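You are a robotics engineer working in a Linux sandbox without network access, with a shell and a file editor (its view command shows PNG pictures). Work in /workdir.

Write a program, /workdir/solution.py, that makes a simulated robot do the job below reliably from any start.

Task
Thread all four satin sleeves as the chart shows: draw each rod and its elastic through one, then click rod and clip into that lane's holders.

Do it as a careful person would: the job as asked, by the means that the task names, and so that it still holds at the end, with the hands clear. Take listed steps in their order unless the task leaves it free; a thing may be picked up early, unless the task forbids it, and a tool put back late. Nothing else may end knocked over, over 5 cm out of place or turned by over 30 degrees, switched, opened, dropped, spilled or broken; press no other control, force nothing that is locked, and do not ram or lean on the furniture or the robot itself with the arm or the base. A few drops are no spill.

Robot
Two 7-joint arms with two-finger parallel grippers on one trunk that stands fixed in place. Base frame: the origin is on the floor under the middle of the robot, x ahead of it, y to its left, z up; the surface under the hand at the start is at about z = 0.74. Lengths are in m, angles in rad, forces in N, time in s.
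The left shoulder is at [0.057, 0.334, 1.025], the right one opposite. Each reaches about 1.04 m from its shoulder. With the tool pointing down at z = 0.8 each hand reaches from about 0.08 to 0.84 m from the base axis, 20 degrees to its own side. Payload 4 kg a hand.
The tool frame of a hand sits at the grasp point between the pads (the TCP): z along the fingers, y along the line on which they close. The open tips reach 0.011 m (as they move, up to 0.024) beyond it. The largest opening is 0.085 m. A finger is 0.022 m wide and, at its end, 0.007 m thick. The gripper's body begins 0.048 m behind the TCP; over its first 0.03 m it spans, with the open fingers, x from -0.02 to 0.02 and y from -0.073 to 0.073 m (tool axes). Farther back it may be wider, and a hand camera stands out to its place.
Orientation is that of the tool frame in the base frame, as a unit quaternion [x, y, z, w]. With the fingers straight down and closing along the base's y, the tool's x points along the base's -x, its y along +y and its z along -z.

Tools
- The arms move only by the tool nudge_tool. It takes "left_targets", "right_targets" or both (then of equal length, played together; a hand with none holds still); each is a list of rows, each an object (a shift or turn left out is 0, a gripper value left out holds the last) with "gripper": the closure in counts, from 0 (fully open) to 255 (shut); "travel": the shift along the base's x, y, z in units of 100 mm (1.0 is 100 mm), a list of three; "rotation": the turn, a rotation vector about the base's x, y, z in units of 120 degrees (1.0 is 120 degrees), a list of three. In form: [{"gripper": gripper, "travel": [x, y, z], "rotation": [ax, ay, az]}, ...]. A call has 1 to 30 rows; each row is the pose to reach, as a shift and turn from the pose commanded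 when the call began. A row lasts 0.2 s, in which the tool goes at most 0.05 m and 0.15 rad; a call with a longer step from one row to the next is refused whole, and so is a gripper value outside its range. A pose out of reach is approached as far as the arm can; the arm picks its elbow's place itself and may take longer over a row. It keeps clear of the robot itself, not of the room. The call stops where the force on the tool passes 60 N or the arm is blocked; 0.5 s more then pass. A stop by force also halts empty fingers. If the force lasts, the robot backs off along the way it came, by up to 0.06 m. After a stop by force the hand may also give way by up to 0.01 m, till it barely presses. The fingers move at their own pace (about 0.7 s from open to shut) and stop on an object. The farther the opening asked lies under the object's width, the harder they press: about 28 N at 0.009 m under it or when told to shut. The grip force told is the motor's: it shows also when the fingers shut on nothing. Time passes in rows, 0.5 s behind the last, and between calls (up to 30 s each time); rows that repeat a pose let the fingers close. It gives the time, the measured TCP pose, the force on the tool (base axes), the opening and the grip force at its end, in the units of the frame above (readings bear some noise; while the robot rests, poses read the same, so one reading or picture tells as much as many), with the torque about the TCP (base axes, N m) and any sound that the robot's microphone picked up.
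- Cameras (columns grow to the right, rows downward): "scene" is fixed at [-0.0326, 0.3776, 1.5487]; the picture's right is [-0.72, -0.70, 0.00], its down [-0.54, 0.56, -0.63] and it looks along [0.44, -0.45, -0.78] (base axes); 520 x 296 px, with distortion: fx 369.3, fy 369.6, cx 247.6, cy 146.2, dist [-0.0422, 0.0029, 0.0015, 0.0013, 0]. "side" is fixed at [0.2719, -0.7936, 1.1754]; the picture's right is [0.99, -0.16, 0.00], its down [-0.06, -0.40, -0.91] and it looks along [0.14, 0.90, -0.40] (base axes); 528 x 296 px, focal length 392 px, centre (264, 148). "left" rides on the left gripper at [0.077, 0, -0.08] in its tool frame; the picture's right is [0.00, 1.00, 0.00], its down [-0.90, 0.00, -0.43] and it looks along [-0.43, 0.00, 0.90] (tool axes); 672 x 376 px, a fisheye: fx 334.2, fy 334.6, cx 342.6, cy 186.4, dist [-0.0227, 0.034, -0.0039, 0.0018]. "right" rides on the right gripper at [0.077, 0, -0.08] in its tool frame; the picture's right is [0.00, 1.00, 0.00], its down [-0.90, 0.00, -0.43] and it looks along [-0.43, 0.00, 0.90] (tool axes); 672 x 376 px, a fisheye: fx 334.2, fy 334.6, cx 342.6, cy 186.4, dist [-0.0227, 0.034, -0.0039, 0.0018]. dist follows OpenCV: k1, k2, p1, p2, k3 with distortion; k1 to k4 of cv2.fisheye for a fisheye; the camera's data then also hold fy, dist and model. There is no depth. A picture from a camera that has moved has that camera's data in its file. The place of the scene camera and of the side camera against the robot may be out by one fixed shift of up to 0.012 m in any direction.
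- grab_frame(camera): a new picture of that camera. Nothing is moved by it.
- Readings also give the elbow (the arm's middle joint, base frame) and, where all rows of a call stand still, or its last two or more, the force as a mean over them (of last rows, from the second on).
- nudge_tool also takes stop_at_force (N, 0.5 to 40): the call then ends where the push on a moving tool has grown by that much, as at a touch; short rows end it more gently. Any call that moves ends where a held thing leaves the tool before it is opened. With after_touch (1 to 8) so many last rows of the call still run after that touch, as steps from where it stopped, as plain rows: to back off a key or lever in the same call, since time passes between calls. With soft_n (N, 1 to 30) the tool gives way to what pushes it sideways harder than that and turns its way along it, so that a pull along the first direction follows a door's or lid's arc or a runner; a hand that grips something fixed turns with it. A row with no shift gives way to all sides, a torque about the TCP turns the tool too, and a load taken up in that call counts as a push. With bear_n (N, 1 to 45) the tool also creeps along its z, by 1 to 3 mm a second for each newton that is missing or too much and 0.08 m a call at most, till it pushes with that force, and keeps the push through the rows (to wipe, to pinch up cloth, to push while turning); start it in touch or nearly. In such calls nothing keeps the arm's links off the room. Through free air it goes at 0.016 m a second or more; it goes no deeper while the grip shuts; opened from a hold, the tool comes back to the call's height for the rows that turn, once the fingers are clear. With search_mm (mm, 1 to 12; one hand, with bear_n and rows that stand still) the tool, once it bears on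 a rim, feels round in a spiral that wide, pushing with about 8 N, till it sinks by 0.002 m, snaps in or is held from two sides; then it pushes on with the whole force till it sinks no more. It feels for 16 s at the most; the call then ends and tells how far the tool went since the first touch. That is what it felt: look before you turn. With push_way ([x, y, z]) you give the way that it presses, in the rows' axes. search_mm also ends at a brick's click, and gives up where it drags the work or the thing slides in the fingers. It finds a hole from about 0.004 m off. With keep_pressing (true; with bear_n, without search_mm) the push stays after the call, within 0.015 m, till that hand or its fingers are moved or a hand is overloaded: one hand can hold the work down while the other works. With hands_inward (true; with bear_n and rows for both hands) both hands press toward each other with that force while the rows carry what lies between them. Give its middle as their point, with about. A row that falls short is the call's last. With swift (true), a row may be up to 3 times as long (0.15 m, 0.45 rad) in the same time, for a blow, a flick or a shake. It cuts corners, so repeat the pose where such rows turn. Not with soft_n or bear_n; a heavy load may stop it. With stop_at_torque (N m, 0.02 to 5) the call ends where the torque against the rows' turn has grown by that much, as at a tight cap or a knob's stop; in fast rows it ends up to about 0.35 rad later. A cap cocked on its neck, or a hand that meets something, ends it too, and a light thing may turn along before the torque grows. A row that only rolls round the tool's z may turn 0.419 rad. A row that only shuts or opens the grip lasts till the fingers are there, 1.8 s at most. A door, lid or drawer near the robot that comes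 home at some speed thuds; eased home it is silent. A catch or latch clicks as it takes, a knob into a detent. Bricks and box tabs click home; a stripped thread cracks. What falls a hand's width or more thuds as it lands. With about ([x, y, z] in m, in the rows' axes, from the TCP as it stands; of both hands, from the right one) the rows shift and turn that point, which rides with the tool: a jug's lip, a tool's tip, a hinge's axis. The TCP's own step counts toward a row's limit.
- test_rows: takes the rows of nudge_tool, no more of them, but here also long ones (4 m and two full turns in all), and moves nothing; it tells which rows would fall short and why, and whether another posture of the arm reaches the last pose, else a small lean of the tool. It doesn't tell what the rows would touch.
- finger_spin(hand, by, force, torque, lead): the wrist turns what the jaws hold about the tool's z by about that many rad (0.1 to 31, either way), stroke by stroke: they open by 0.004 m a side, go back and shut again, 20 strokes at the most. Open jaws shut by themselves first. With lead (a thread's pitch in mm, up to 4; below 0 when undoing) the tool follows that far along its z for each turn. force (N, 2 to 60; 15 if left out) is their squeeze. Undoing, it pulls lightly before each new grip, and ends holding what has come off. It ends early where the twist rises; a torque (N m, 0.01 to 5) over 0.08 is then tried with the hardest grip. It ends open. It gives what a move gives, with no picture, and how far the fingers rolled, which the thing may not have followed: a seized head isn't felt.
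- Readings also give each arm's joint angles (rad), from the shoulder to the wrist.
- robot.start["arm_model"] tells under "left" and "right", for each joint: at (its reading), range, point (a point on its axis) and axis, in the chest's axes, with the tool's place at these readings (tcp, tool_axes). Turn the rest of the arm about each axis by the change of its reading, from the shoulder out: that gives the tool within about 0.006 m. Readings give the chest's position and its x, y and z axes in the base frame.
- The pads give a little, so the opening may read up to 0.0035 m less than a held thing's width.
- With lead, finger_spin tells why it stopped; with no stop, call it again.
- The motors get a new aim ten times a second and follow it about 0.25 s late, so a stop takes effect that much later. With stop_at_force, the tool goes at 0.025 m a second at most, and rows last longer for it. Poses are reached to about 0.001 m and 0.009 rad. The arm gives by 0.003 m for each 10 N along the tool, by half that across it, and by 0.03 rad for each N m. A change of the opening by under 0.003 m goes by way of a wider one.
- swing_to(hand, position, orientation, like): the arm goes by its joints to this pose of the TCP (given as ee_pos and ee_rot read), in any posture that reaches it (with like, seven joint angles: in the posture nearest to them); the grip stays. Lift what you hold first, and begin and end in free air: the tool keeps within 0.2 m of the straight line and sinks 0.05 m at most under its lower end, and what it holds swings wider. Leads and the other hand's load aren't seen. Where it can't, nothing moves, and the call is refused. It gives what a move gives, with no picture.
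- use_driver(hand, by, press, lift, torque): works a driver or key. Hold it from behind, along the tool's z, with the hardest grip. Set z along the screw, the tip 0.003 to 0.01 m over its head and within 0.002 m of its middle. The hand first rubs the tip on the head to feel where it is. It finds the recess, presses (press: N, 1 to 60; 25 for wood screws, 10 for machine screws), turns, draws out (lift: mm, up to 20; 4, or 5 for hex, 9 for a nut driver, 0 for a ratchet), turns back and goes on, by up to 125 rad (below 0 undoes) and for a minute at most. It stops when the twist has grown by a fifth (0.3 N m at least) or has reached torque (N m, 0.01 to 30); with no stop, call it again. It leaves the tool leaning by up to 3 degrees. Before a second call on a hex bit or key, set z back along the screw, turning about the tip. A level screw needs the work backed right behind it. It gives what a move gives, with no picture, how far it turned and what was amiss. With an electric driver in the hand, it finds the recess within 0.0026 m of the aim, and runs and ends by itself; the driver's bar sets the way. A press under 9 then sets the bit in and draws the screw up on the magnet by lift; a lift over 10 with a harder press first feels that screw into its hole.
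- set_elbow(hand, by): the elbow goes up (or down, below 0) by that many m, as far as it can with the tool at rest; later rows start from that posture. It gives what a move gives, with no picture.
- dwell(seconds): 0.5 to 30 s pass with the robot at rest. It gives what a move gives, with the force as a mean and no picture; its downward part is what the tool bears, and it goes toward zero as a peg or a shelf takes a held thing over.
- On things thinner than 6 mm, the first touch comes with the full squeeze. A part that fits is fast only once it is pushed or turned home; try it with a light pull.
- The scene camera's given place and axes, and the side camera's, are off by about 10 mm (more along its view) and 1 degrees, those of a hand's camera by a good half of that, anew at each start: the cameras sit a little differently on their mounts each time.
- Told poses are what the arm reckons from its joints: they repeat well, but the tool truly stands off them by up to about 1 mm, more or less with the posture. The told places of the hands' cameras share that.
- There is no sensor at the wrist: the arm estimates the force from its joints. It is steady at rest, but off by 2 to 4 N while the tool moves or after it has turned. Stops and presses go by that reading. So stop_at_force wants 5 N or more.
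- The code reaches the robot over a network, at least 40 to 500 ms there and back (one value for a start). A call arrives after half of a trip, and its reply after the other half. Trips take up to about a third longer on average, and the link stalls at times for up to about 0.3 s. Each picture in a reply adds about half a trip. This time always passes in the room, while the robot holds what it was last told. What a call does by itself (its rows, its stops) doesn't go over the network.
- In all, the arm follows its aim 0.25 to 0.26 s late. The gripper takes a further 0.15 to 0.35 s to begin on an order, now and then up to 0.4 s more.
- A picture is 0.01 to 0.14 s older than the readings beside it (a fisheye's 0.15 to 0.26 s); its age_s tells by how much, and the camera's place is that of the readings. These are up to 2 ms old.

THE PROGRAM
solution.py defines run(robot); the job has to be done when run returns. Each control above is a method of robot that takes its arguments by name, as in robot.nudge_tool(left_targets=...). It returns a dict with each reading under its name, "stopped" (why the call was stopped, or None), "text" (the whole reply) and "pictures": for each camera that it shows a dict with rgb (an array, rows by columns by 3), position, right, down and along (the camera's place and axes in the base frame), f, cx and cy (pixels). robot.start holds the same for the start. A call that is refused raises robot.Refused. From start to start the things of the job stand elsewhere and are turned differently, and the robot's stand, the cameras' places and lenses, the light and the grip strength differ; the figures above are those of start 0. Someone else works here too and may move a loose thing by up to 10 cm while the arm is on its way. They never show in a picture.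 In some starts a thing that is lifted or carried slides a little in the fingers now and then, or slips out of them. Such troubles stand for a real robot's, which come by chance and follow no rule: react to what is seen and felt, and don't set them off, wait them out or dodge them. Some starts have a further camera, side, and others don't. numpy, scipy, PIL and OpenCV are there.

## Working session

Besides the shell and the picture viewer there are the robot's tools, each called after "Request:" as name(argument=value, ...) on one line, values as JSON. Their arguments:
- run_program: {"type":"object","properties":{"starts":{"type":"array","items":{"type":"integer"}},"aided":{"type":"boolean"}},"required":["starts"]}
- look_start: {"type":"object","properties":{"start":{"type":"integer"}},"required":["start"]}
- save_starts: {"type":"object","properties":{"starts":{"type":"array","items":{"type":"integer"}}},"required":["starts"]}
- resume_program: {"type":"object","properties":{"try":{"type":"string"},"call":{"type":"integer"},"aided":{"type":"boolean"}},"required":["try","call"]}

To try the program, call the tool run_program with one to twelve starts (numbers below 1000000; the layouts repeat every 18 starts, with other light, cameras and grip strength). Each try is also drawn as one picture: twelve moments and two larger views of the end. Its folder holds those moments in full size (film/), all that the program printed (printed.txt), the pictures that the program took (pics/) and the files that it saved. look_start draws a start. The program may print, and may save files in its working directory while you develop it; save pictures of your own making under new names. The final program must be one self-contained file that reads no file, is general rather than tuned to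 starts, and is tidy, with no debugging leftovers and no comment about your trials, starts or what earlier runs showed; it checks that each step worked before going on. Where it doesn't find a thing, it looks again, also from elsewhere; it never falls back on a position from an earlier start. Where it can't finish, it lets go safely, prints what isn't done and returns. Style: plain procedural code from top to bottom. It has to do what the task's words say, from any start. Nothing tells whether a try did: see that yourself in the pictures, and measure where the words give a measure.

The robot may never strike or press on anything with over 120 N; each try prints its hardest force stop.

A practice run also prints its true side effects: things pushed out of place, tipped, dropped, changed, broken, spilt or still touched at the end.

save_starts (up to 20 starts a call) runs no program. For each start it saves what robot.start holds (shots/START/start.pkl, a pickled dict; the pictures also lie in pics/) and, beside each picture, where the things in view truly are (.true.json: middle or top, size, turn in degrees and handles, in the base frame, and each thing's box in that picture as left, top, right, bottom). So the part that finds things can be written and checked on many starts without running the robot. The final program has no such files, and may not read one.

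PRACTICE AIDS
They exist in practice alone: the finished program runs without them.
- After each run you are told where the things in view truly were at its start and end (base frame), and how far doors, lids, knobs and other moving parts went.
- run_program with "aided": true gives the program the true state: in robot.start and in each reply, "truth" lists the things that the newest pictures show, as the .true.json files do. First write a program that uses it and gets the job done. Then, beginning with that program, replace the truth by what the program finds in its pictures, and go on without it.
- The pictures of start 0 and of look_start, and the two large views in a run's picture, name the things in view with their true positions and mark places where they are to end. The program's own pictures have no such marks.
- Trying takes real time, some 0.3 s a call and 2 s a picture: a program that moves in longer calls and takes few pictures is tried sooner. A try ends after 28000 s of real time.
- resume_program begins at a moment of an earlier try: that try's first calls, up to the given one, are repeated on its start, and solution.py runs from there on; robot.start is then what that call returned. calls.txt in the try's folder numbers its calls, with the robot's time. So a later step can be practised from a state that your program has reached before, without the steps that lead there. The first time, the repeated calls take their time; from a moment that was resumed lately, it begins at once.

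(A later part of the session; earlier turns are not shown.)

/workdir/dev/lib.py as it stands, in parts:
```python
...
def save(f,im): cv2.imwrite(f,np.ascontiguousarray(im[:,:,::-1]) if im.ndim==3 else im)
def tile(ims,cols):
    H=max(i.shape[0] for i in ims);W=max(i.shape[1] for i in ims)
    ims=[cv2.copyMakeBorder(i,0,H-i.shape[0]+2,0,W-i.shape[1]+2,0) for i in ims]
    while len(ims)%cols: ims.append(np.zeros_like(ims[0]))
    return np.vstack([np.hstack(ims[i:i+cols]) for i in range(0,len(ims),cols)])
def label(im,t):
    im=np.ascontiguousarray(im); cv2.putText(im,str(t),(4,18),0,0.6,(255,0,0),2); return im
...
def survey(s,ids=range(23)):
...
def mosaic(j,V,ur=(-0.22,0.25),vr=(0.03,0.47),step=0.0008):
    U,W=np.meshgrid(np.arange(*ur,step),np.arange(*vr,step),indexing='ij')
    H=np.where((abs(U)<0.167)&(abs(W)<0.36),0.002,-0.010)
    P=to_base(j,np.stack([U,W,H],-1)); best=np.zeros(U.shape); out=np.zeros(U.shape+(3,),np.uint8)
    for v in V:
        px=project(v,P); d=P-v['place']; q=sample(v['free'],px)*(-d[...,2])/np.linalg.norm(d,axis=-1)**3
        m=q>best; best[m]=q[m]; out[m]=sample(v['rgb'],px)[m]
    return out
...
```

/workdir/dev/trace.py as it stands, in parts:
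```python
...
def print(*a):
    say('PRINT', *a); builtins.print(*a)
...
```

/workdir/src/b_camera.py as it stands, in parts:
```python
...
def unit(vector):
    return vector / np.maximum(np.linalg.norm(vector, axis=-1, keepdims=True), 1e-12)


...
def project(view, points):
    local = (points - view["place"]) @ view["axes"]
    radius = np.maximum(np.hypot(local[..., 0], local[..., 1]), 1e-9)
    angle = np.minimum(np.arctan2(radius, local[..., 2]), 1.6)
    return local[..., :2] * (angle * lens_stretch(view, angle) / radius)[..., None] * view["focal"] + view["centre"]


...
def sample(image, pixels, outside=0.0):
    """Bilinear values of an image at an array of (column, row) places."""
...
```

```bash
cd /workdir; cat dev/build.sh dev/trace.py dev/common.py dev/lib.py dev/drag.py dev/hang.py dev/survey.py
```

```text
#!/bin/bash
# build.sh main.py : development build with tracing
cd /workdir; cat src/[a-y]_*.py dev/trace.py "$@" > solution.py; python -c "import ast;ast.parse(open('/workdir/solution.py').read())"


# ---- development tracing (not part of the final program)
import pickle, time
_play, _look = play, look
import builtins
_log = open('log.txt', 'w')
def say(*a):
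    builtins.print(*a, file=_log, flush=True)
def print(*a):
    say('PRINT', *a); builtins.print(*a)
TRACE = {'n': 0, 'truth': None, 'verbose': True}
def play(cell, paths, openings=None, **options):
    out = _play(cell, paths, openings, **options)
    o = cell.reading
    if TRACE['verbose'] or out:
        extra = [l for l in o['text'].split('\n') if not l.startswith(('left_', 'right_', 'chest', 'time_s')) and 'allow a turn' not in l]
        for h in paths:
            p = np.array(o[h + '_ee_pos'])
            q = to_jig(cell.jig, p) if cell.jig is not None else p
            say('   .', o['time_s'], h[0], q.round(4).tolist(), np.degrees(cell.pose[h][3:]).round(0).tolist(), 'F', o[h + '_ft_force'], 'w', o[h + '_width'], 'q', np.round(o[h + '_joint angles'],1).tolist(), 'el', round(elbow_offset(cell,h),2), out or '', extra or '')
    return out
def look(cell, hand):
    reply = cell.robot.grab_frame(camera=hand)
    view = mount(make_view(reply["pictures"][hand], hand, cell.reading), cell.errors[hand])
    view["free"] = free_mask(view)
    t = reply.get('truth'); t = t['things'] if isinstance(t, dict) else t
    view['truth'] = t; view['id'] = TRACE['n']
    d = {k: v for k, v in view.items() if k not in ('log', 'free')}; d['jig'] = cell.jig; d['errors'] = cell.errors; d['time'] = cell.reading['time_s']
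    pickle.dump(d, open('v%03d.pkl' % TRACE['n'], 'wb'))
    if TRACE['verbose']: say('   . view', TRACE['n'], hand)
    TRACE['n'] += 1
    return view

def start_up(robot):
    cell = SimpleNamespace(robot=robot, reading=robot.start, jig=None, sounds="",
                           pose={hand: measured_pose(robot.start, hand) for hand in HANDS},
                           errors={hand: np.zeros(6) for hand in HANDS})
    goals = {}
    for hand, y in (("left", 0.22), ("right", -0.2)):
        goals[hand] = np.array([0.33, y, 1.08, near_angle(0, cell.pose[hand][3]), 0, 0])
    move(cell, goals, hold=2)
    for h in HANDS: take_posture(cell, h)
    move(cell, {h: cell.pose[h] for h in HANDS})
    views = [look(cell, h) for h in HANDS]
    jig = find_jig(views)
    jig, cell.errors, share = fit_jig(views, jig, cell.errors, (12, 6, 3), True); cell.jig = jig
    assert abs(jig[2]-0.752)<0.003 and share>0.5
    lefts = [(-0.03, 0.3, 0.22, 30), (-0.05, 0.3, 0.22, 180), (0, 0.30, 0.22, 90)] if cell.pose['left'][3] < 3 else [(0, 0.40, 0.27, 270), (-0.05, 0.3, 0.22, 180), (0, 0.30, 0.22, 90)]
    for l, r in zip(lefts, ((-0.03, -0.2, 0.2, -45), (0, -0.2, 0.15, -180), (0, -0.2, 0.15, -90))):
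        move(cell, {"left": at(cell, "left", l[:3], l[3]), "right": at(cell, "right", r[:3], r[3])}, hold=2)
        views += [look(cell, h) for h in HANDS]
    cell.jig, cell.errors, share = fit_jig(views, jig, {hand: np.zeros(6) for hand in HANDS}, (6, 3, 2), True)
    say('cal', cell.jig, share)
    return cell
def at(cell, hand, p, yaw):
    return upright(hand, to_base(cell.jig, p), cell.jig[3] + np.radians(yaw))
def truth(cell, name):
    r = cell.robot.grab_frame(camera='scene'); t = r['truth']; t = t['things'] if isinstance(t, dict) else t
    return [x for x in t if x['name'] == name]
def report(cell, tag):
    r = cell.robot.grab_frame(camera='scene'); t = r['truth']; t = t['things'] if isinstance(t, dict) else t
    say(tag, cell.reading["time_s"], [(x["name"][-3], (to_jig(cell.jig, x['centre']) * 1000).round().astype(int).tolist(), x['yaw'], x['tilt']) for x in t if x['name'] in TRACE.get('names', ('stop clip',))])
def true_pick(cell, lane, view):
    jig = cell.jig; u = LANE_U[lane]
    rods = [x for x in view['truth'] if x['name'] == 'jig rod' and to_jig(jig, x['centre'])[1] > 0.03]
    rod = min(rods, key=lambda x: np.linalg.norm(to_jig(jig, x['centre'])[:2] - [u, 0.135]))
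    a = np.radians(rod['yaw']); d = np.array([np.cos(a), np.sin(a), 0]); c = np.array(rod['centre'])
    g = c - 0.033 * d
    yaw = near_angle(a + np.pi, middle_yaw('left', g))
    floor = TABLE_Z + (0.012 if c[2] > 0.752 else 0)
    grasp = np.array([*g, yaw, 0, 0]); depth = max(0.0157, 0.0245 - (c[2] - floor)); grasp[2] += depth
    move(cell, {'left': shifted(grasp, [0, 0, 0.1])}, {'left': 0.025})
    move(cell, {'left': shifted(grasp, [0, 0, 0.012])}); move(cell, {'left': grasp}, stop_at_force=8)
    say('width', set_fingers(cell, 'left', 0))
    return depth
import glob,pickle,json,time,sys,os
for _f in sorted(glob.glob('/workdir/src/[a-y]_*.py')):
    exec(compile(open(_f).read(),_f,'exec'))
def save(f,im): cv2.imwrite(f,np.ascontiguousarray(im[:,:,::-1]) if im.ndim==3 else im)
def tile(ims,cols):
    H=max(i.shape[0] for i in ims);W=max(i.shape[1] for i in ims)
    ims=[cv2.copyMakeBorder(i,0,H-i.shape[0]+2,0,W-i.shape[1]+2,0) for i in ims]
    while len(ims)%cols: ims.append(np.zeros_like(ims[0]))
    return np.vstack([np.hstack(ims[i:i+cols]) for i in range(0,len(ims),cols)])
def label(im,t):
    im=np.ascontiguousarray(im); cv2.putText(im,str(t),(4,18),0,0.6,(255,0,0),2); return im
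def load(r,i,cal=None):
    v=pickle.load(open(f'{r}/v{i:03d}.pkl','rb'))
    v['log']=np.log(cv2.GaussianBlur(v["rgb"].astype(np.float32), (0, 0), 0.7) + 8)
    if cal is not None: mount(v,cal[v['hand']])
    v['free']=free_mask(v)
    return v
SURVEY={s:(f'runs/011_start{s}' if s in (1,3,5,6,10,13,16,17) else f'runs/009_start{s}' if s in (2,8,14) else f'runs/010_start{s}') for s in range(18)}
def survey(s,ids=range(23)):
    r=SURVEY[s]
    if not os.path.exists(r+'/cal.pk'):
        V=[load(r,i) for i in range(9)]
        for v in V: mount(v,np.zeros(6))
        j=find_jig(V[:2]); z={h:np.zeros(6) for h in HANDS}
        j1,e,sh1=fit_jig(V[:2],j,z,(12,6,3),True); j2,e,sh=fit_jig(V,j1,e,(6,3,2),True)
        pickle.dump((j2,e),open(r+'/cal.pk','wb'))
    j,e=pickle.load(open(r+'/cal.pk','rb'))
    T=json.load(open(f'shots/{s}/pics/000_scene.true.json'))['things']
    return j,[load(r,i,e) for i in ids],T
def mosaic(j,V,ur=(-0.22,0.25),vr=(0.03,0.47),step=0.0008):
    U,W=np.meshgrid(np.arange(*ur,step),np.arange(*vr,step),indexing='ij')
    H=np.where((abs(U)<0.167)&(abs(W)<0.36),0.002,-0.010)
    P=to_base(j,np.stack([U,W,H],-1)); best=np.zeros(U.shape); out=np.zeros(U.shape+(3,),np.uint8)
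    for v in V:
        px=project(v,P); d=P-v['place']; q=sample(v['free'],px)*(-d[...,2])/np.linalg.norm(d,axis=-1)**3
        m=q>best; best[m]=q[m]; out[m]=sample(v['rgb'],px)[m]
    return out
def crop(v,P,r=60,sc=2,im=None):
    c=project(v,np.asarray(P,float)); im=v['rgb'] if im is None else im
    M=np.array([[sc,0,sc*(r-c[0])],[0,sc,sc*(r-c[1])]],float)
    return cv2.warpAffine(im,M,(2*r*sc,2*r*sc),flags=cv2.INTER_CUBIC),M

def run(robot):
    cell = start_up(robot); jig = cell.jig
    for lane in range(4):
        u = LANE_U[lane]
        view = look_from(cell, 'left', at(cell, 'left', (0, 0.27, 0.24), 90))
        rods = [x for x in view['truth'] if x['name'] == 'jig rod' and to_jig(jig, x['centre'])[1] > 0]
        if len(rods) < 4 - lane: say('fewer rods', len(rods))
        if not rods: break
        rod = min(rods, key=lambda x: np.linalg.norm(to_jig(jig, x['centre'])[:2] - [u, 0.135]))
        a = np.radians(rod['yaw']); d = np.array([np.cos(a), np.sin(a), 0]); c = np.array(rod['centre'])
        g = c - 0.033 * d
        yaw = near_angle(a + np.pi, middle_yaw('left', g)); work = np.pi / 2 + jig[3]
        if abs(yaw - middle_yaw('left', g)) > 2.6:
            yaw = near_angle(a, middle_yaw('left', g)); work += np.pi
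        floor = TABLE_Z + (0.012 if c[2] > 0.752 else 0)
        final = upright('left', to_base(jig, (u, 0.05, 0.05)), work)
        lean = Rotation.from_rotvec([0, 0, yaw - work]).apply([final[4], final[5], 0])[:2]
        grasp = np.array([*g, yaw, *lean]); axis = orientation(grasp).apply([0, 0, 1])
        depth = min(0.0157, c[2] - floor + 0.0005 + 0) if False else max(0.0157, 0.0245 - (c[2] - floor) + 0.011 * np.hypot(*lean))
        grasp[:3] -= axis * depth
        move(cell, {'left': shifted(grasp, [0, 0, 0.1])}, {'left': 0.025})
        move(cell, {'left': shifted(grasp, [0, 0, 0.012])}); move(cell, {'left': grasp}, stop_at_force=8)
        say('width', set_fingers(cell, 'left', 0))
        def hold_at(v, w): 
            p = final.copy(); p[:3] = to_base(jig, (u, v, w)) - orientation(final).apply([0, 0, 1]) * depth; return p
        loose = np.linalg.norm(to_jig(jig, c)[:2] - [u, 0.135]) > 0.01
        if loose:
            move(cell, {'left': shifted(grasp, [0, 0, 0.07])})
            move(cell, {'left': hold_at(0.168, 0.08)}, step=0.02)
        move(cell, {'left': hold_at(0.168, TUBE_W)}, step=0.02)
        move(cell, {'left': hold_at(0.054, TUBE_W)}, stop_at_force=8)
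        set_fingers(cell, 'left', 0.02)
        move(cell, {'left': hold_at(0.068, 0.030)}); say('width', set_fingers(cell, 'left', 0))
        move(cell, {'left': hold_at(0.054, 0.033)}, stop_at_force=8)
        set_fingers(cell, 'left', 0.02)
        move(cell, {'left': shifted(cell.pose['left'], [0, 0, 0.1])})
        move(cell, {'left': at(cell, 'left', (0, 0.27, 0.16), 90), 'right': at(cell, 'right', (u, -0.054, 0.1), -90)}, {'left': 0.085, 'right': 0.025}, hold=2)
        look(cell, 'right'); look(cell, 'left'); report(cell, 'inserted')
        move(cell, {'right': at(cell, 'right', (u, -0.054, 0.06), -90)}); move(cell, {'right': at(cell, 'right', (u, -0.054, 0.048), -90)}, stop_at_force=8)
        say('width', set_fingers(cell, 'right', 0))
        move(cell, {'right': at(cell, 'right', (u, -0.058, 0.052), -90)})
        for v in (-0.12, -0.16, -0.2, -0.2365):
            move(cell, {'right': at(cell, 'right', (u, v, 0.052), -90)}, step=0.01, hold=2); look(cell, 'left'); report(cell, f'pull {v}')
        look(cell, 'right')
        move(cell, {'right': at(cell, 'right', (u, -0.2365, 0.034), -90)}, stop_at_force=10, hold=2); say('SOUND', cell.sounds)
        set_fingers(cell, 'right', 0.025)
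        move(cell, {'right': at(cell, 'right', (u, -0.2365, 0.15), -90)}); report(cell, 'end')
    look_from(cell, 'left', at(cell, 'left', (0, 0.27, 0.24), 90))

def run(robot):
    cell = start_up(robot); jig = cell.jig
    move(cell, {'right': at(cell, 'right', (-0.02, 0.0, 0.2), 90 - 360 + 0)}) if False else None
    for lane in (3, 2, 1, 0):
        u = LANE_U[lane]
        view = look_from(cell, 'left', at(cell, 'left', (0, 0.27, 0.24), 90), 0.085)
        depth = true_pick(cell, lane, view)
        def tail(p, yaw=90):
            a = np.radians(yaw)
            return at(cell, 'left', np.array(p) + [-0.042 * np.cos(a), -0.042 * np.sin(a), depth], yaw)
        move(cell, {'left': shifted(cell.pose['left'], [0, 0, 0.06])}, step=0.02)
        move(cell, {'left': tail((u * 0.5, 0.30, 0.17))}, step=0.015)
        move(cell, {'left': tail((u * 0.5, 0.30, 0.35))}, step=0.01, hold=5); look(cell, 'left'); report(cell, 'hang')
        for i in range(4): report(cell, 'hang')
        move(cell, {'left': tail((u, 0.27, 0.31))}, step=0.005, hold=5); look(cell, 'left'); report(cell, 'over')
        move(cell, {'left': tail((u, 0.27, 0.29))}, step=0.005, hold=2); look(cell, 'left'); report(cell, 'touch')
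        for a in (15, 30, 45, 60):
            a = np.radians(a); move(cell, {'left': tail((u, 0.27 - 0.25 * np.sin(a), 0.25 * np.cos(a) + 0.02))}, step=0.01, hold=2); look(cell, 'left'); report(cell, 'lay')
        move(cell, {'left': tail((u, 0.21, 0.06))}, step=0.02); move(cell, {'left': tail((u, 0.21, 0.016))}, stop_at_force=8)
        set_fingers(cell, 'left', 0.025); move(cell, {'left': shifted(cell.pose['left'], [0, 0, 0.1])}); report(cell, 'end')
    look_from(cell, 'left', at(cell, 'left', (0, 0.27, 0.24), 90))

def run(robot):
    cell = SimpleNamespace(robot=robot, reading=robot.start, jig=None, sounds="",
                           pose={hand: measured_pose(robot.start, hand) for hand in HANDS},
                           errors={hand: np.zeros(6) for hand in HANDS})
    goals = {}
    for hand, y in (("left", 0.22), ("right", -0.2)):
        goals[hand] = np.array([0.33, y, 1.08, near_angle(0, cell.pose[hand][3]), 0, 0])
    move(cell, goals, hold=2)
    for h in HANDS: take_posture(cell, h)
    move(cell, {h: cell.pose[h] for h in HANDS})
    views = [look(cell, h) for h in HANDS]
    jig = find_jig(views); say('coarse', jig)
    jig, cell.errors, share = fit_jig(views, jig, cell.errors, (12, 6, 3), True); cell.jig = jig
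    say('first', jig, share)
    assert abs(jig[2]-0.752)<0.003 and share>0.5
    L = lambda u, v, w, yaw: upright("left", to_base(jig, [u, v, w]), jig[3] + np.radians(yaw))
    R = lambda u, v, w, yaw: upright("right", to_base(jig, [u, v, w]), jig[3] + np.radians(yaw))
    for l, r in (((0, 0.40, 0.27, 270), (-0.03, -0.2, 0.2, -45)), ((-0.05, 0.3, 0.22, 180), (0, -0.2, 0.15, -90)), ((0, 0.30, 0.22, 90), (0, -0.2, 0.15, -180))):
        if cell.pose['left'][3] < 1 and l[3] == 270: l = (-0.03, 0.3, 0.22, 30)
        move(cell, {"left": L(*l), "right": R(*r)}, hold=2)
        views += [look(cell, h) for h in HANDS]
    move(cell, {"right": R(0, -0.3, 0.2, -90)})
    views.append(look_from(cell, "left", L(0, 0.12, 0.15, 90)))
    t0 = time.time()
    jig, cell.errors, share = fit_jig(views, jig, {hand: np.zeros(6) for hand in HANDS}, (6, 3, 2), True); cell.jig = jig
    say('second', jig, share, cell.errors, time.time() - t0)
    for v in (0.2, 0.3, 0.5):
        for u in (-0.09, 0.06) if v != 0.3 else (0.06, -0.09):
            view = look_from(cell, "left", L(u, v, 0.15, 90)); raise_elbow(cell,'left')
    seen = {}
    T = robot.start['truth']; T = T['things'] if isinstance(T, dict) else T
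    clips = [t for t in T if t['name'] == 'stop clip']
    for c in clips:
        p = to_jig(jig, c['centre']); p[0] = min(p[0], 0.14)
        for yaw, du, dv in ((90, 0, 0.02), (140, -0.02, 0.01)):
            look_from(cell, "left", L(p[0] + du, p[1] + dv, 0.11, yaw))
    move(cell, {"left": L(0, 0.3, 0.25, 90)})
```

```bash
cd /workdir; cat > /tmp/m.py <<'E'
import sys; sys.path.insert(0,'dev')
from lib import *
ims=[]
for s in (0,1,5,10,12,14):
    j,V,T=survey(s,range(9,15))
    ims.append(label(mosaic(j,V,vr=(0.03,0.55),step=0.001),s))
save('v/m.png',tile(ims,3))
j,V,T=survey(0,range(15,23))
save('v/m2.png',tile([v['rgb'] for v in V[:4]],2))
print([t for t in T if t['name']=='stop clip'][0]); print([t for t in T if t['name']=='jig rod'][0]); print(set(t['name'] for t in T))
E
python /tmp/m.py
```

```text
{'name': 'stop clip', 'centre': [0.298, 0.175, 0.771], 'size': [0.049, 0.041, 0.039], 'yaw': -90.0, 'tilt': 0, 'foot_top_z': [0.752, 0.791], 'box': [196, 216, 220, 237]}
{'name': 'jig rod', 'centre': [0.292, -0.011, 0.766], 'size': [0.15, 0.006, 0.005], 'yaw': -90.0, 'tilt': 0, 'foot_top_z': [0.764, 0.769], 'box': [241, 162, 282, 198]}
{'threading chart', 'threading jig', 'jig rod', 'elastic cord', 'stop clip'}
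```

View /workdir/v/m.png

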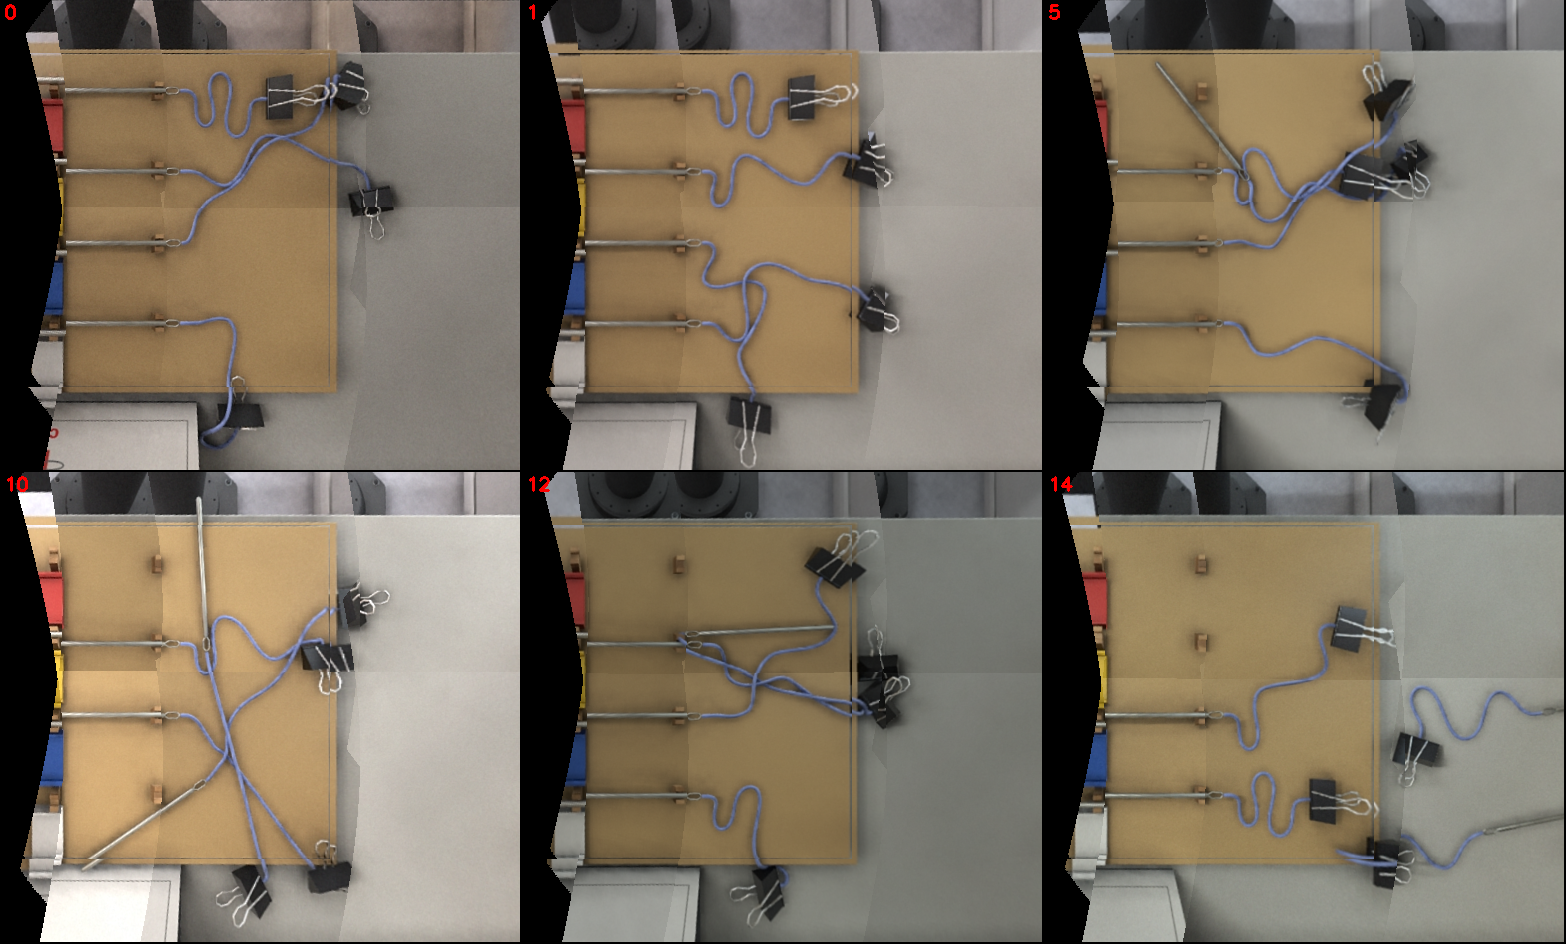

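View /workdir/v/m2.png

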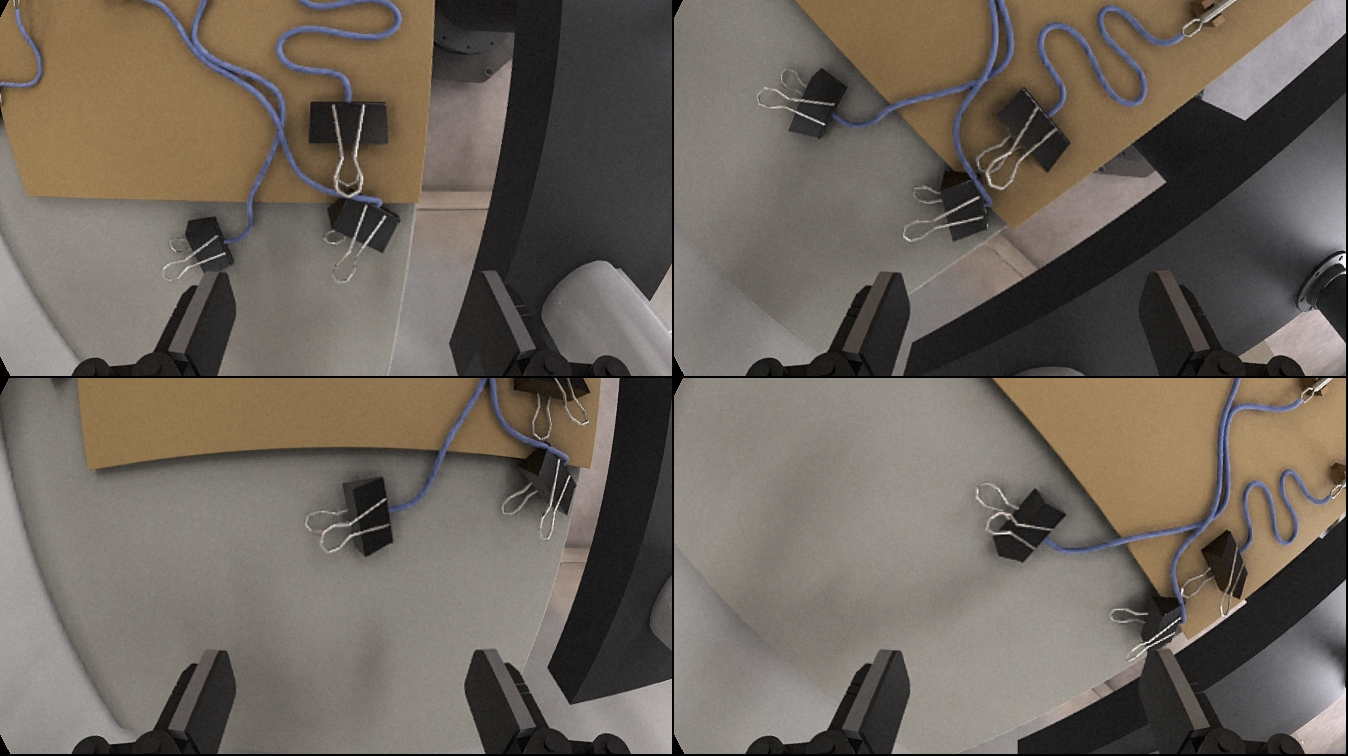

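```bash
cd /workdir; cat > src/d_clip.py <<'E'


# ---------------------------------------------------------------- the clips: model and fit
# The clip frame has its origin under the middle of the mouth: a runs back toward the handles,
# b across the clip and c up from the base. The base is the one long face that shows no wires.

CLIP_CORNERS = np.array([[a, b, c] for a, c in ((0, 0), (0.024, 0), (0.0185, 0.0195), (0, 0.004))
                         for b in (-0.0205, 0.0205)])
CLIP_MIDDLE = np.array([0.013, 0, 0.0075])
CLIP_FACES = np.unique(ConvexHull(CLIP_CORNERS).equations.round(6), axis=0)
CLIP_TOUCH = np.abs(CLIP_CORNERS @ CLIP_FACES[:, :3].T + CLIP_FACES[:, 3]) < 1e-5
CLIP_EDGES = np.array([(i, j, *np.flatnonzero(CLIP_TOUCH[i] & CLIP_TOUCH[j])) for i in range(8) for j in range(i)
                       if np.count_nonzero(CLIP_TOUCH[i] & CLIP_TOUCH[j]) == 2])
PATCH_STEP, PATCH_HALF = 0.0004, 200
RANDOM = np.random.default_rng(0)


def wire_points(bends, count):
    """Evenly spaced points on both legs of a handle, from its bends in mm."""
    bends = np.array(bends) / 1000
    run = np.concatenate([[0], np.cumsum(np.linalg.norm(np.diff(bends, axis=0), axis=1))])
    leg = np.stack([np.interp((np.arange(count) + 0.5) / count * run[-1], run, column) for column in bends.T], 1)
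    return np.vstack([leg, leg * [1, -1, 1]])


CLIP_WIRES = np.vstack([
    wire_points([(0.6, 8, 6), (23, 2.8, 26), (31, 6.5, 33), (36, 5.5, 37.3), (38.5, 0, 39.3)], 14),
    wire_points([(25, 3.7, 1), (30.5, 2.8, 1), (41.5, 6.5, 1), (48, 5.5, 1), (51, 0, 1)], 7)])


def disc(radius):
    return cv2.getStructuringElement(cv2.MORPH_ELLIPSE, (2 * radius + 1, 2 * radius + 1))


def cord_colour(log):
    """Near 1 on the blue of the elastic, 0 on neutral and warm colours."""
    return np.clip((log[..., 2] - log[..., 0] - 0.2) / 0.15, 0, 1)


def make_patch(view, target):
    """An undistorted cut-out round a place, with maps of what is dark and of what is a bright wire."""
    along = unit(target - view["place"])
    right = unit(np.cross(view["axes"][:, 1], along))
    axes = np.stack([right, np.cross(along, right), along], 1)
    steps = np.arange(-PATCH_HALF, PATCH_HALF + 1) * PATCH_STEP
    pixels = project(view, target + steps[None, :, None] * axes[:, 0] + steps[:, None, None] * axes[:, 1])
    log, free = sample(view["log"], pixels), (sample(view["free"], pixels) > 0.99).astype(np.float32)
    bright = log.max(2)
    level = np.percentile(bright[free > 0], 65) if free.any() else 0.0
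    dark = np.clip((level - cv2.morphologyEx(bright, cv2.MORPH_OPEN, disc(5)) - 0.3) / 0.5, 0, 1).astype(np.float32)
    ridge = cv2.morphologyEx(log[..., 1], cv2.MORPH_TOPHAT, disc(5))
    wire = np.clip((ridge - 0.04) / (0.22 + 0.7 * dark), 0, 1) * (1 - cv2.dilate(cord_colour(log), disc(2)))
    maps = {blur: np.dstack([cv2.GaussianBlur(dark, (0, 0), blur),
                             cv2.GaussianBlur(cv2.dilate(wire, disc(blur - 1)), (0, 0), blur), free])
            for blur in (1, 2, 4, 6)}
    return {"place": view["place"], "axes": axes, "maps": maps, "log": log,
            "focal": np.linalg.norm(target - view["place"]) / PATCH_STEP}


def patch_pixels(patch, turns, middles, points):
    """Where points of the clip fall in a patch, for many poses of the clip."""
    local = (points - CLIP_MIDDLE).astype(np.float32) @ (turns.transpose(0, 2, 1) @ patch["axes"]).astype(np.float32)
    local += ((middles - patch["place"]) @ patch["axes"]).astype(np.float32)[:, None]
    return local[..., :2] * (np.float32(patch["focal"]) / local[..., 2:]) + PATCH_HALF


def clip_scores(patches, turns, middles, blur):
    """For many poses, how well the body's outline and the wires match, each from about 0 to 1."""
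    sums = np.zeros((4, len(turns)))
    for patch in patches:
        eye = np.einsum("nij,ni->nj", turns, patch["place"] - middles) + CLIP_MIDDLE
        above = eye @ CLIP_FACES[:, :3].T + CLIP_FACES[:, 3]
        corners = patch_pixels(patch, turns, middles, CLIP_CORNERS)
        first, run = corners[:, CLIP_EDGES[:, 0]], corners[:, CLIP_EDGES[:, 1]] - corners[:, CLIP_EDGES[:, 0]]
        length = np.hypot(run[..., 0], run[..., 1]) + 1e-6
        normals = run[..., ::-1] * np.float32([1, -1])
        normals *= (np.sign(((first - corners.mean(1, keepdims=True)) * normals).sum(2)) * (1 + blur) / length)[..., None]
        points = first[:, :, None] + run[:, :, None] * np.float32([[0.14], [0.38], [0.62], [0.86]])
        inner, outer = (sample(patch["maps"][blur], points + side * normals[:, :, None]) for side in (-1, 1))
        on_outline = above[:, CLIP_EDGES[:, 2]] * above[:, CLIP_EDGES[:, 3]] < 0
        weights = (length * on_outline)[..., None] * inner[..., 2] * outer[..., 2]
        sums[0] += (weights * (inner[..., 0] - outer[..., 0])).sum((1, 2))
        sums[1] += weights.sum((1, 2))

        clear = (CLIP_WIRES @ CLIP_FACES[:, :3].T + CLIP_FACES[:, 3]).astype(np.float32)
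        slope = above.astype(np.float32)[:, None] - clear + 1e-9
        crossing = -clear / slope
        hidden = np.where(slope < 0, crossing, 0).max(2) < np.where(slope > 0, crossing, 1).min(2)
        wires = sample(patch["maps"][blur], patch_pixels(patch, turns, middles, CLIP_WIRES))
        weights = ~hidden * wires[..., 2]
        sums[2] += (weights * (wires[..., 1] - 0.3)).sum(1)
        sums[3] += wires[..., 2].sum(1)
    return sums[0] / (sums[1] + 200), sums[2] / (sums[3] + 10) / 0.55


def refine_clip(patches, turns, middles, stages):
    """Improve poses by random steps that get finer, keeping fewer and fewer of the best."""
    for keep, tries, blur, spread in stages:
        best = np.argsort(-sum(clip_scores(patches, turns, middles, blur)))[:keep]
        turns, middles = turns[best], middles[best]
        for _ in range(4):
            noise = RANDOM.normal(size=(len(turns), tries, 6)) * RANDOM.uniform(0.2, 1, (len(turns), tries, 1)) * spread
            noise[:, 0] = 0
            noise = noise.reshape(-1, 6)
            turns = Rotation.from_rotvec(noise[:, :3] * 60).as_matrix() @ np.repeat(turns, tries, 0)
            middles = np.repeat(middles, tries, 0) + noise[:, 3:]
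            scores = sum(clip_scores(patches, turns, middles, blur)).reshape(-1, tries)
            best = scores.argmax(1) + tries * np.arange(len(scores))
            turns, middles = turns[best], middles[best]
    outline_match, wire_match = clip_scores(patches, turns, middles, 1)
    best = (outline_match + wire_match).argmax()
    return SimpleNamespace(axes=turns[best], middle=middles[best], origin=middles[best] - turns[best] @ CLIP_MIDDLE,
                           outline=outline_match[best], wires=wire_match[best])


FINE_STAGES = ((12, 40, 2, 0.0012), (4, 100, 1, 0.0006), (2, 150, 1, 0.0003))


def fit_clip(views, middle):
    """The pose of the clip whose body is near this place, however it lies."""
    patches = [make_patch(view, middle) for view in views]
    turns = Rotation.random(4000, random_state=RANDOM).as_matrix()
    middles = middle + RANDOM.normal(size=(4000, 3)) * 0.001
    return refine_clip(patches, turns, middles, ((200, 10, 6, 0.004), (50, 20, 4, 0.0025)) + FINE_STAGES)
E
cat > dev/t_clip.py <<'E'
import sys; sys.path.insert(0,'/workdir/dev')
from lib import *
def draw(patch,c,maps=False):
    im=np.clip(np.exp(patch['log'])-8,0,255).astype(np.uint8)
    if maps: im=(patch['maps'][1]*[255,255,80]).astype(np.uint8)
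    im=np.ascontiguousarray(im)
    if c is not None:
        P=patch_pixels(patch,c.axes[None],c.middle[None],CLIP_CORNERS)[0]
        for e in CLIP_EDGES: cv2.line(im,tuple((P[e[0]]*8).astype(int)),tuple((P[e[1]]*8).astype(int)),(0,255,0),1,cv2.LINE_AA,3)
        for p in patch_pixels(patch,c.axes[None],c.middle[None],CLIP_WIRES)[0]: cv2.circle(im,tuple((p*8).astype(int)),10,(255,0,0),-1,cv2.LINE_AA,3)
    return im[90:310,90:310].copy()
if __name__=='__main__':
    ims=[]
    for s in map(int,sys.argv[1:]):
        j,V,T=survey(s,range(15,23))
        C=[t for t in T if t['name']=='stop clip']
        for k,t in enumerate(C):
            c0=np.array(t['centre']); a=np.radians(t['yaw']); d=np.array([np.cos(a),np.sin(a),0])
            m=c0+d*0.011+[0,0,-0.011] if t['tilt']<30 else c0+[0,0,-0.005]
            t0=time.time(); c=fit_clip(V[2*k:2*k+2],m); dt=time.time()-t0
            yaw=np.degrees(np.arctan2(-c.axes[1,0],-c.axes[0,0])); tilt=np.degrees(np.arccos(c.axes[2,2]))
            cen=c.origin+c.axes@[0.0255,0,0.0195]
            print(s,k,'true',t['yaw'],t['tilt'],'fit %.0f %.0f'%(yaw,tilt),'d',((cen-c0)*1000).round(1),'sc %.2f %.2f'%(c.outline,c.wires),'t %.1f'%dt)
            for v in V[2*k:2*k+2]:
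                p=make_patch(v,c.middle); ims.append(label(draw(p,c),f'{s}.{k}'))
    save('v/c.png',tile(ims,8))
E
python dev/t_clip.py 0 1 10 12
```

```text
0 0 true -90.0 0 fit -90 0 d [-0.2  1.2  2. ] sc 0.50 0.97 t 0.6
0 1 true -169.0 0 fit -168 1 d [0.9 1.3 0.8] sc 0.49 0.85 t 0.5
0 2 true -129.0 18 fit -129 18 d [0.5 1.1 0.5] sc 0.27 0.80 t 0.5
0 3 true -1.0 18 fit -1 17 d [-1.3  0.8  1.9] sc 0.30 0.58 t 0.6
1 0 true -90.0 0 fit -90 0 d [-1.1  1.4 -1.3] sc 0.44 0.90 t 0.5
1 1 true -117.0 17 fit -117 18 d [-0.6  1.2 -2.7] sc 0.29 0.76 t 0.5
1 2 true 166.0 0 fit 167 2 d [ 1.2  1.4 -3. ] sc 0.26 0.75 t 0.5
1 3 true -130.0 17 fit -130 17 d [ 0.1  0.2 -0.1] sc 0.32 0.78 t 0.5
10 0 true 116.0 0 fit 116 1 d [-0.4  0.8 -0.2] sc 0.42 0.93 t 0.5
10 1 true -173.0 0 fit -172 1 d [-0.1  1.1 -1. ] sc 0.33 0.99 t 0.5
10 2 true 12.0 22 fit 12 21 d [-1.6  0.8 -0.3] sc 0.27 0.53 t 0.5
10 3 true -84.0 139 fit -82 139 d [-0.8  3.  -3.3] sc 0.14 0.58 t 0.5
12 0 true -50.0 8 fit -49 7 d [-2.   0.   1.2] sc 0.25 0.67 t 0.5
12 1 true 4.0 0 fit 3 1 d [-1.8 -1.3  2.3] sc 0.23 0.59 t 0.5
12 2 true -34.0 0 fit -33 1 d [-2.3 -0.3  2.7] sc 0.50 0.83 t 0.5
12 3 true 102.0 5 fit 103 5 d [-2.1 -1.7  2.7] sc 0.36 0.81 t 0.5
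```

View /workdir/v/c.png

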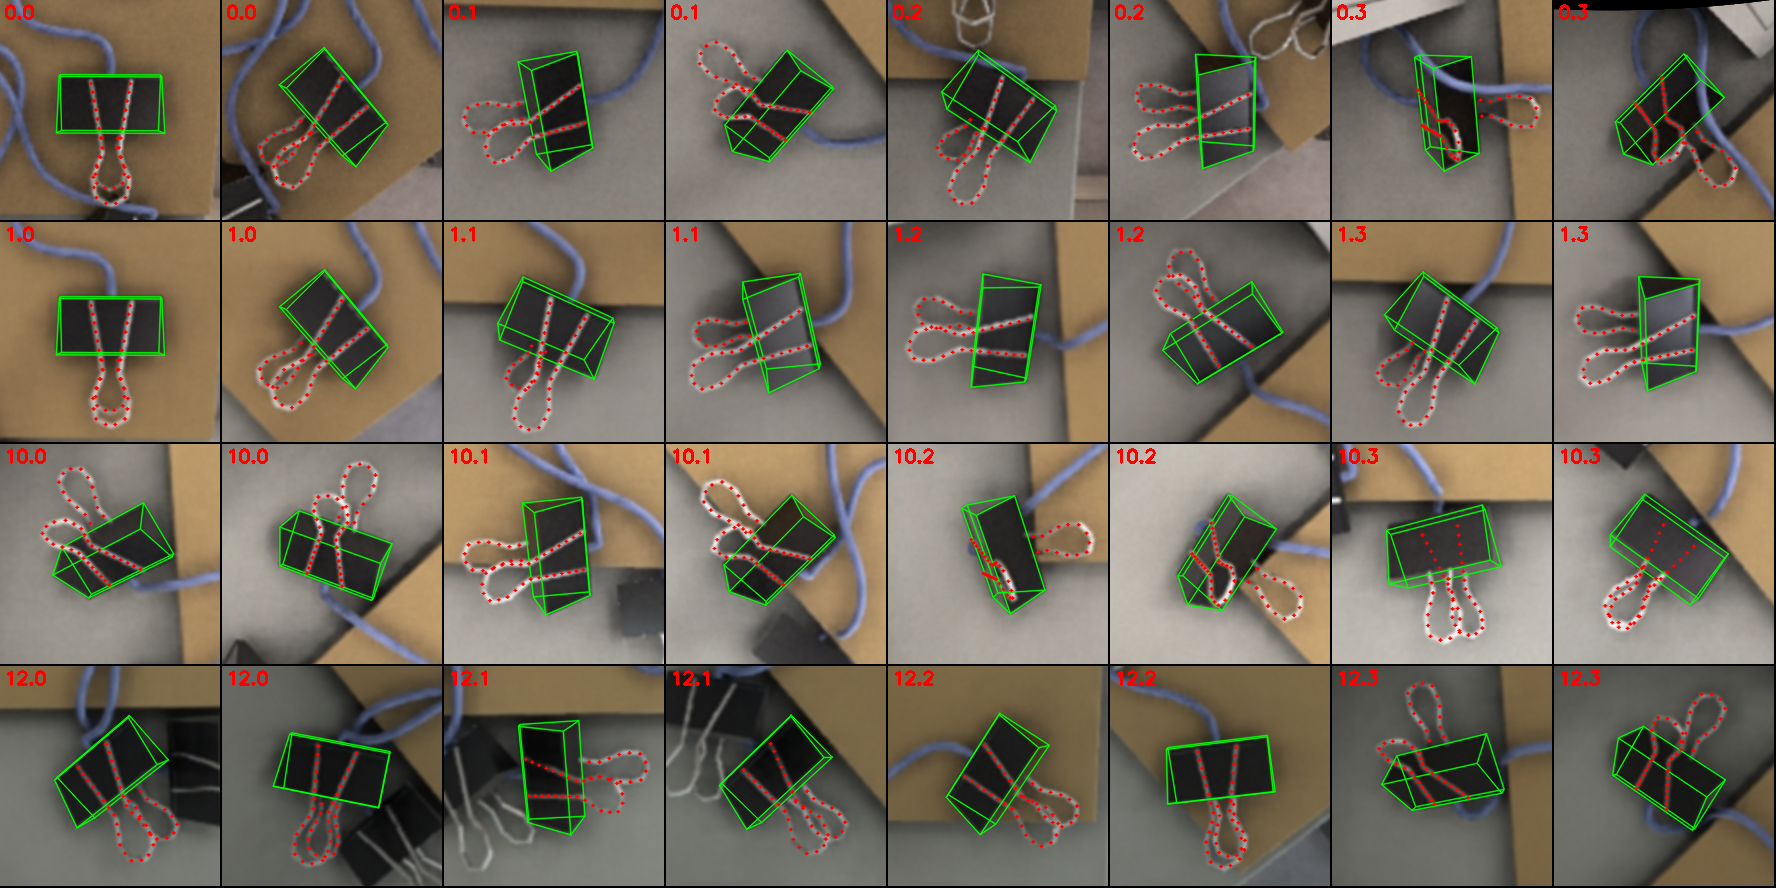

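```bash
cd /workdir; cat > /tmp/m.py <<'E'
import sys; sys.path.insert(0,'dev')
from t_clip import *
ims=[]
for s,k in ((0,0),(1,2),(10,3),(12,1)):
    j,V,T=survey(s,range(15,23)); t=[t for t in T if t['name']=='stop clip'][k]
    c0=np.array(t['centre']); a=np.radians(t['yaw']); d=np.array([np.cos(a),np.sin(a),0])
    m=c0+d*0.011+[0,0,-0.011] if t['tilt']<30 else c0+[0,0,-0.005]
    c=fit_clip(V[2*k:2*k+2],m); p=make_patch(V[2*k],c.middle)
    ims+=[cv2.resize(x,None,fx=1.6,fy=1.6) for x in (draw(p,None),draw(p,c,True))]
save('v/c.png',tile(ims,4))
E
python /tmp/m.py
```

```text
(no output)
```

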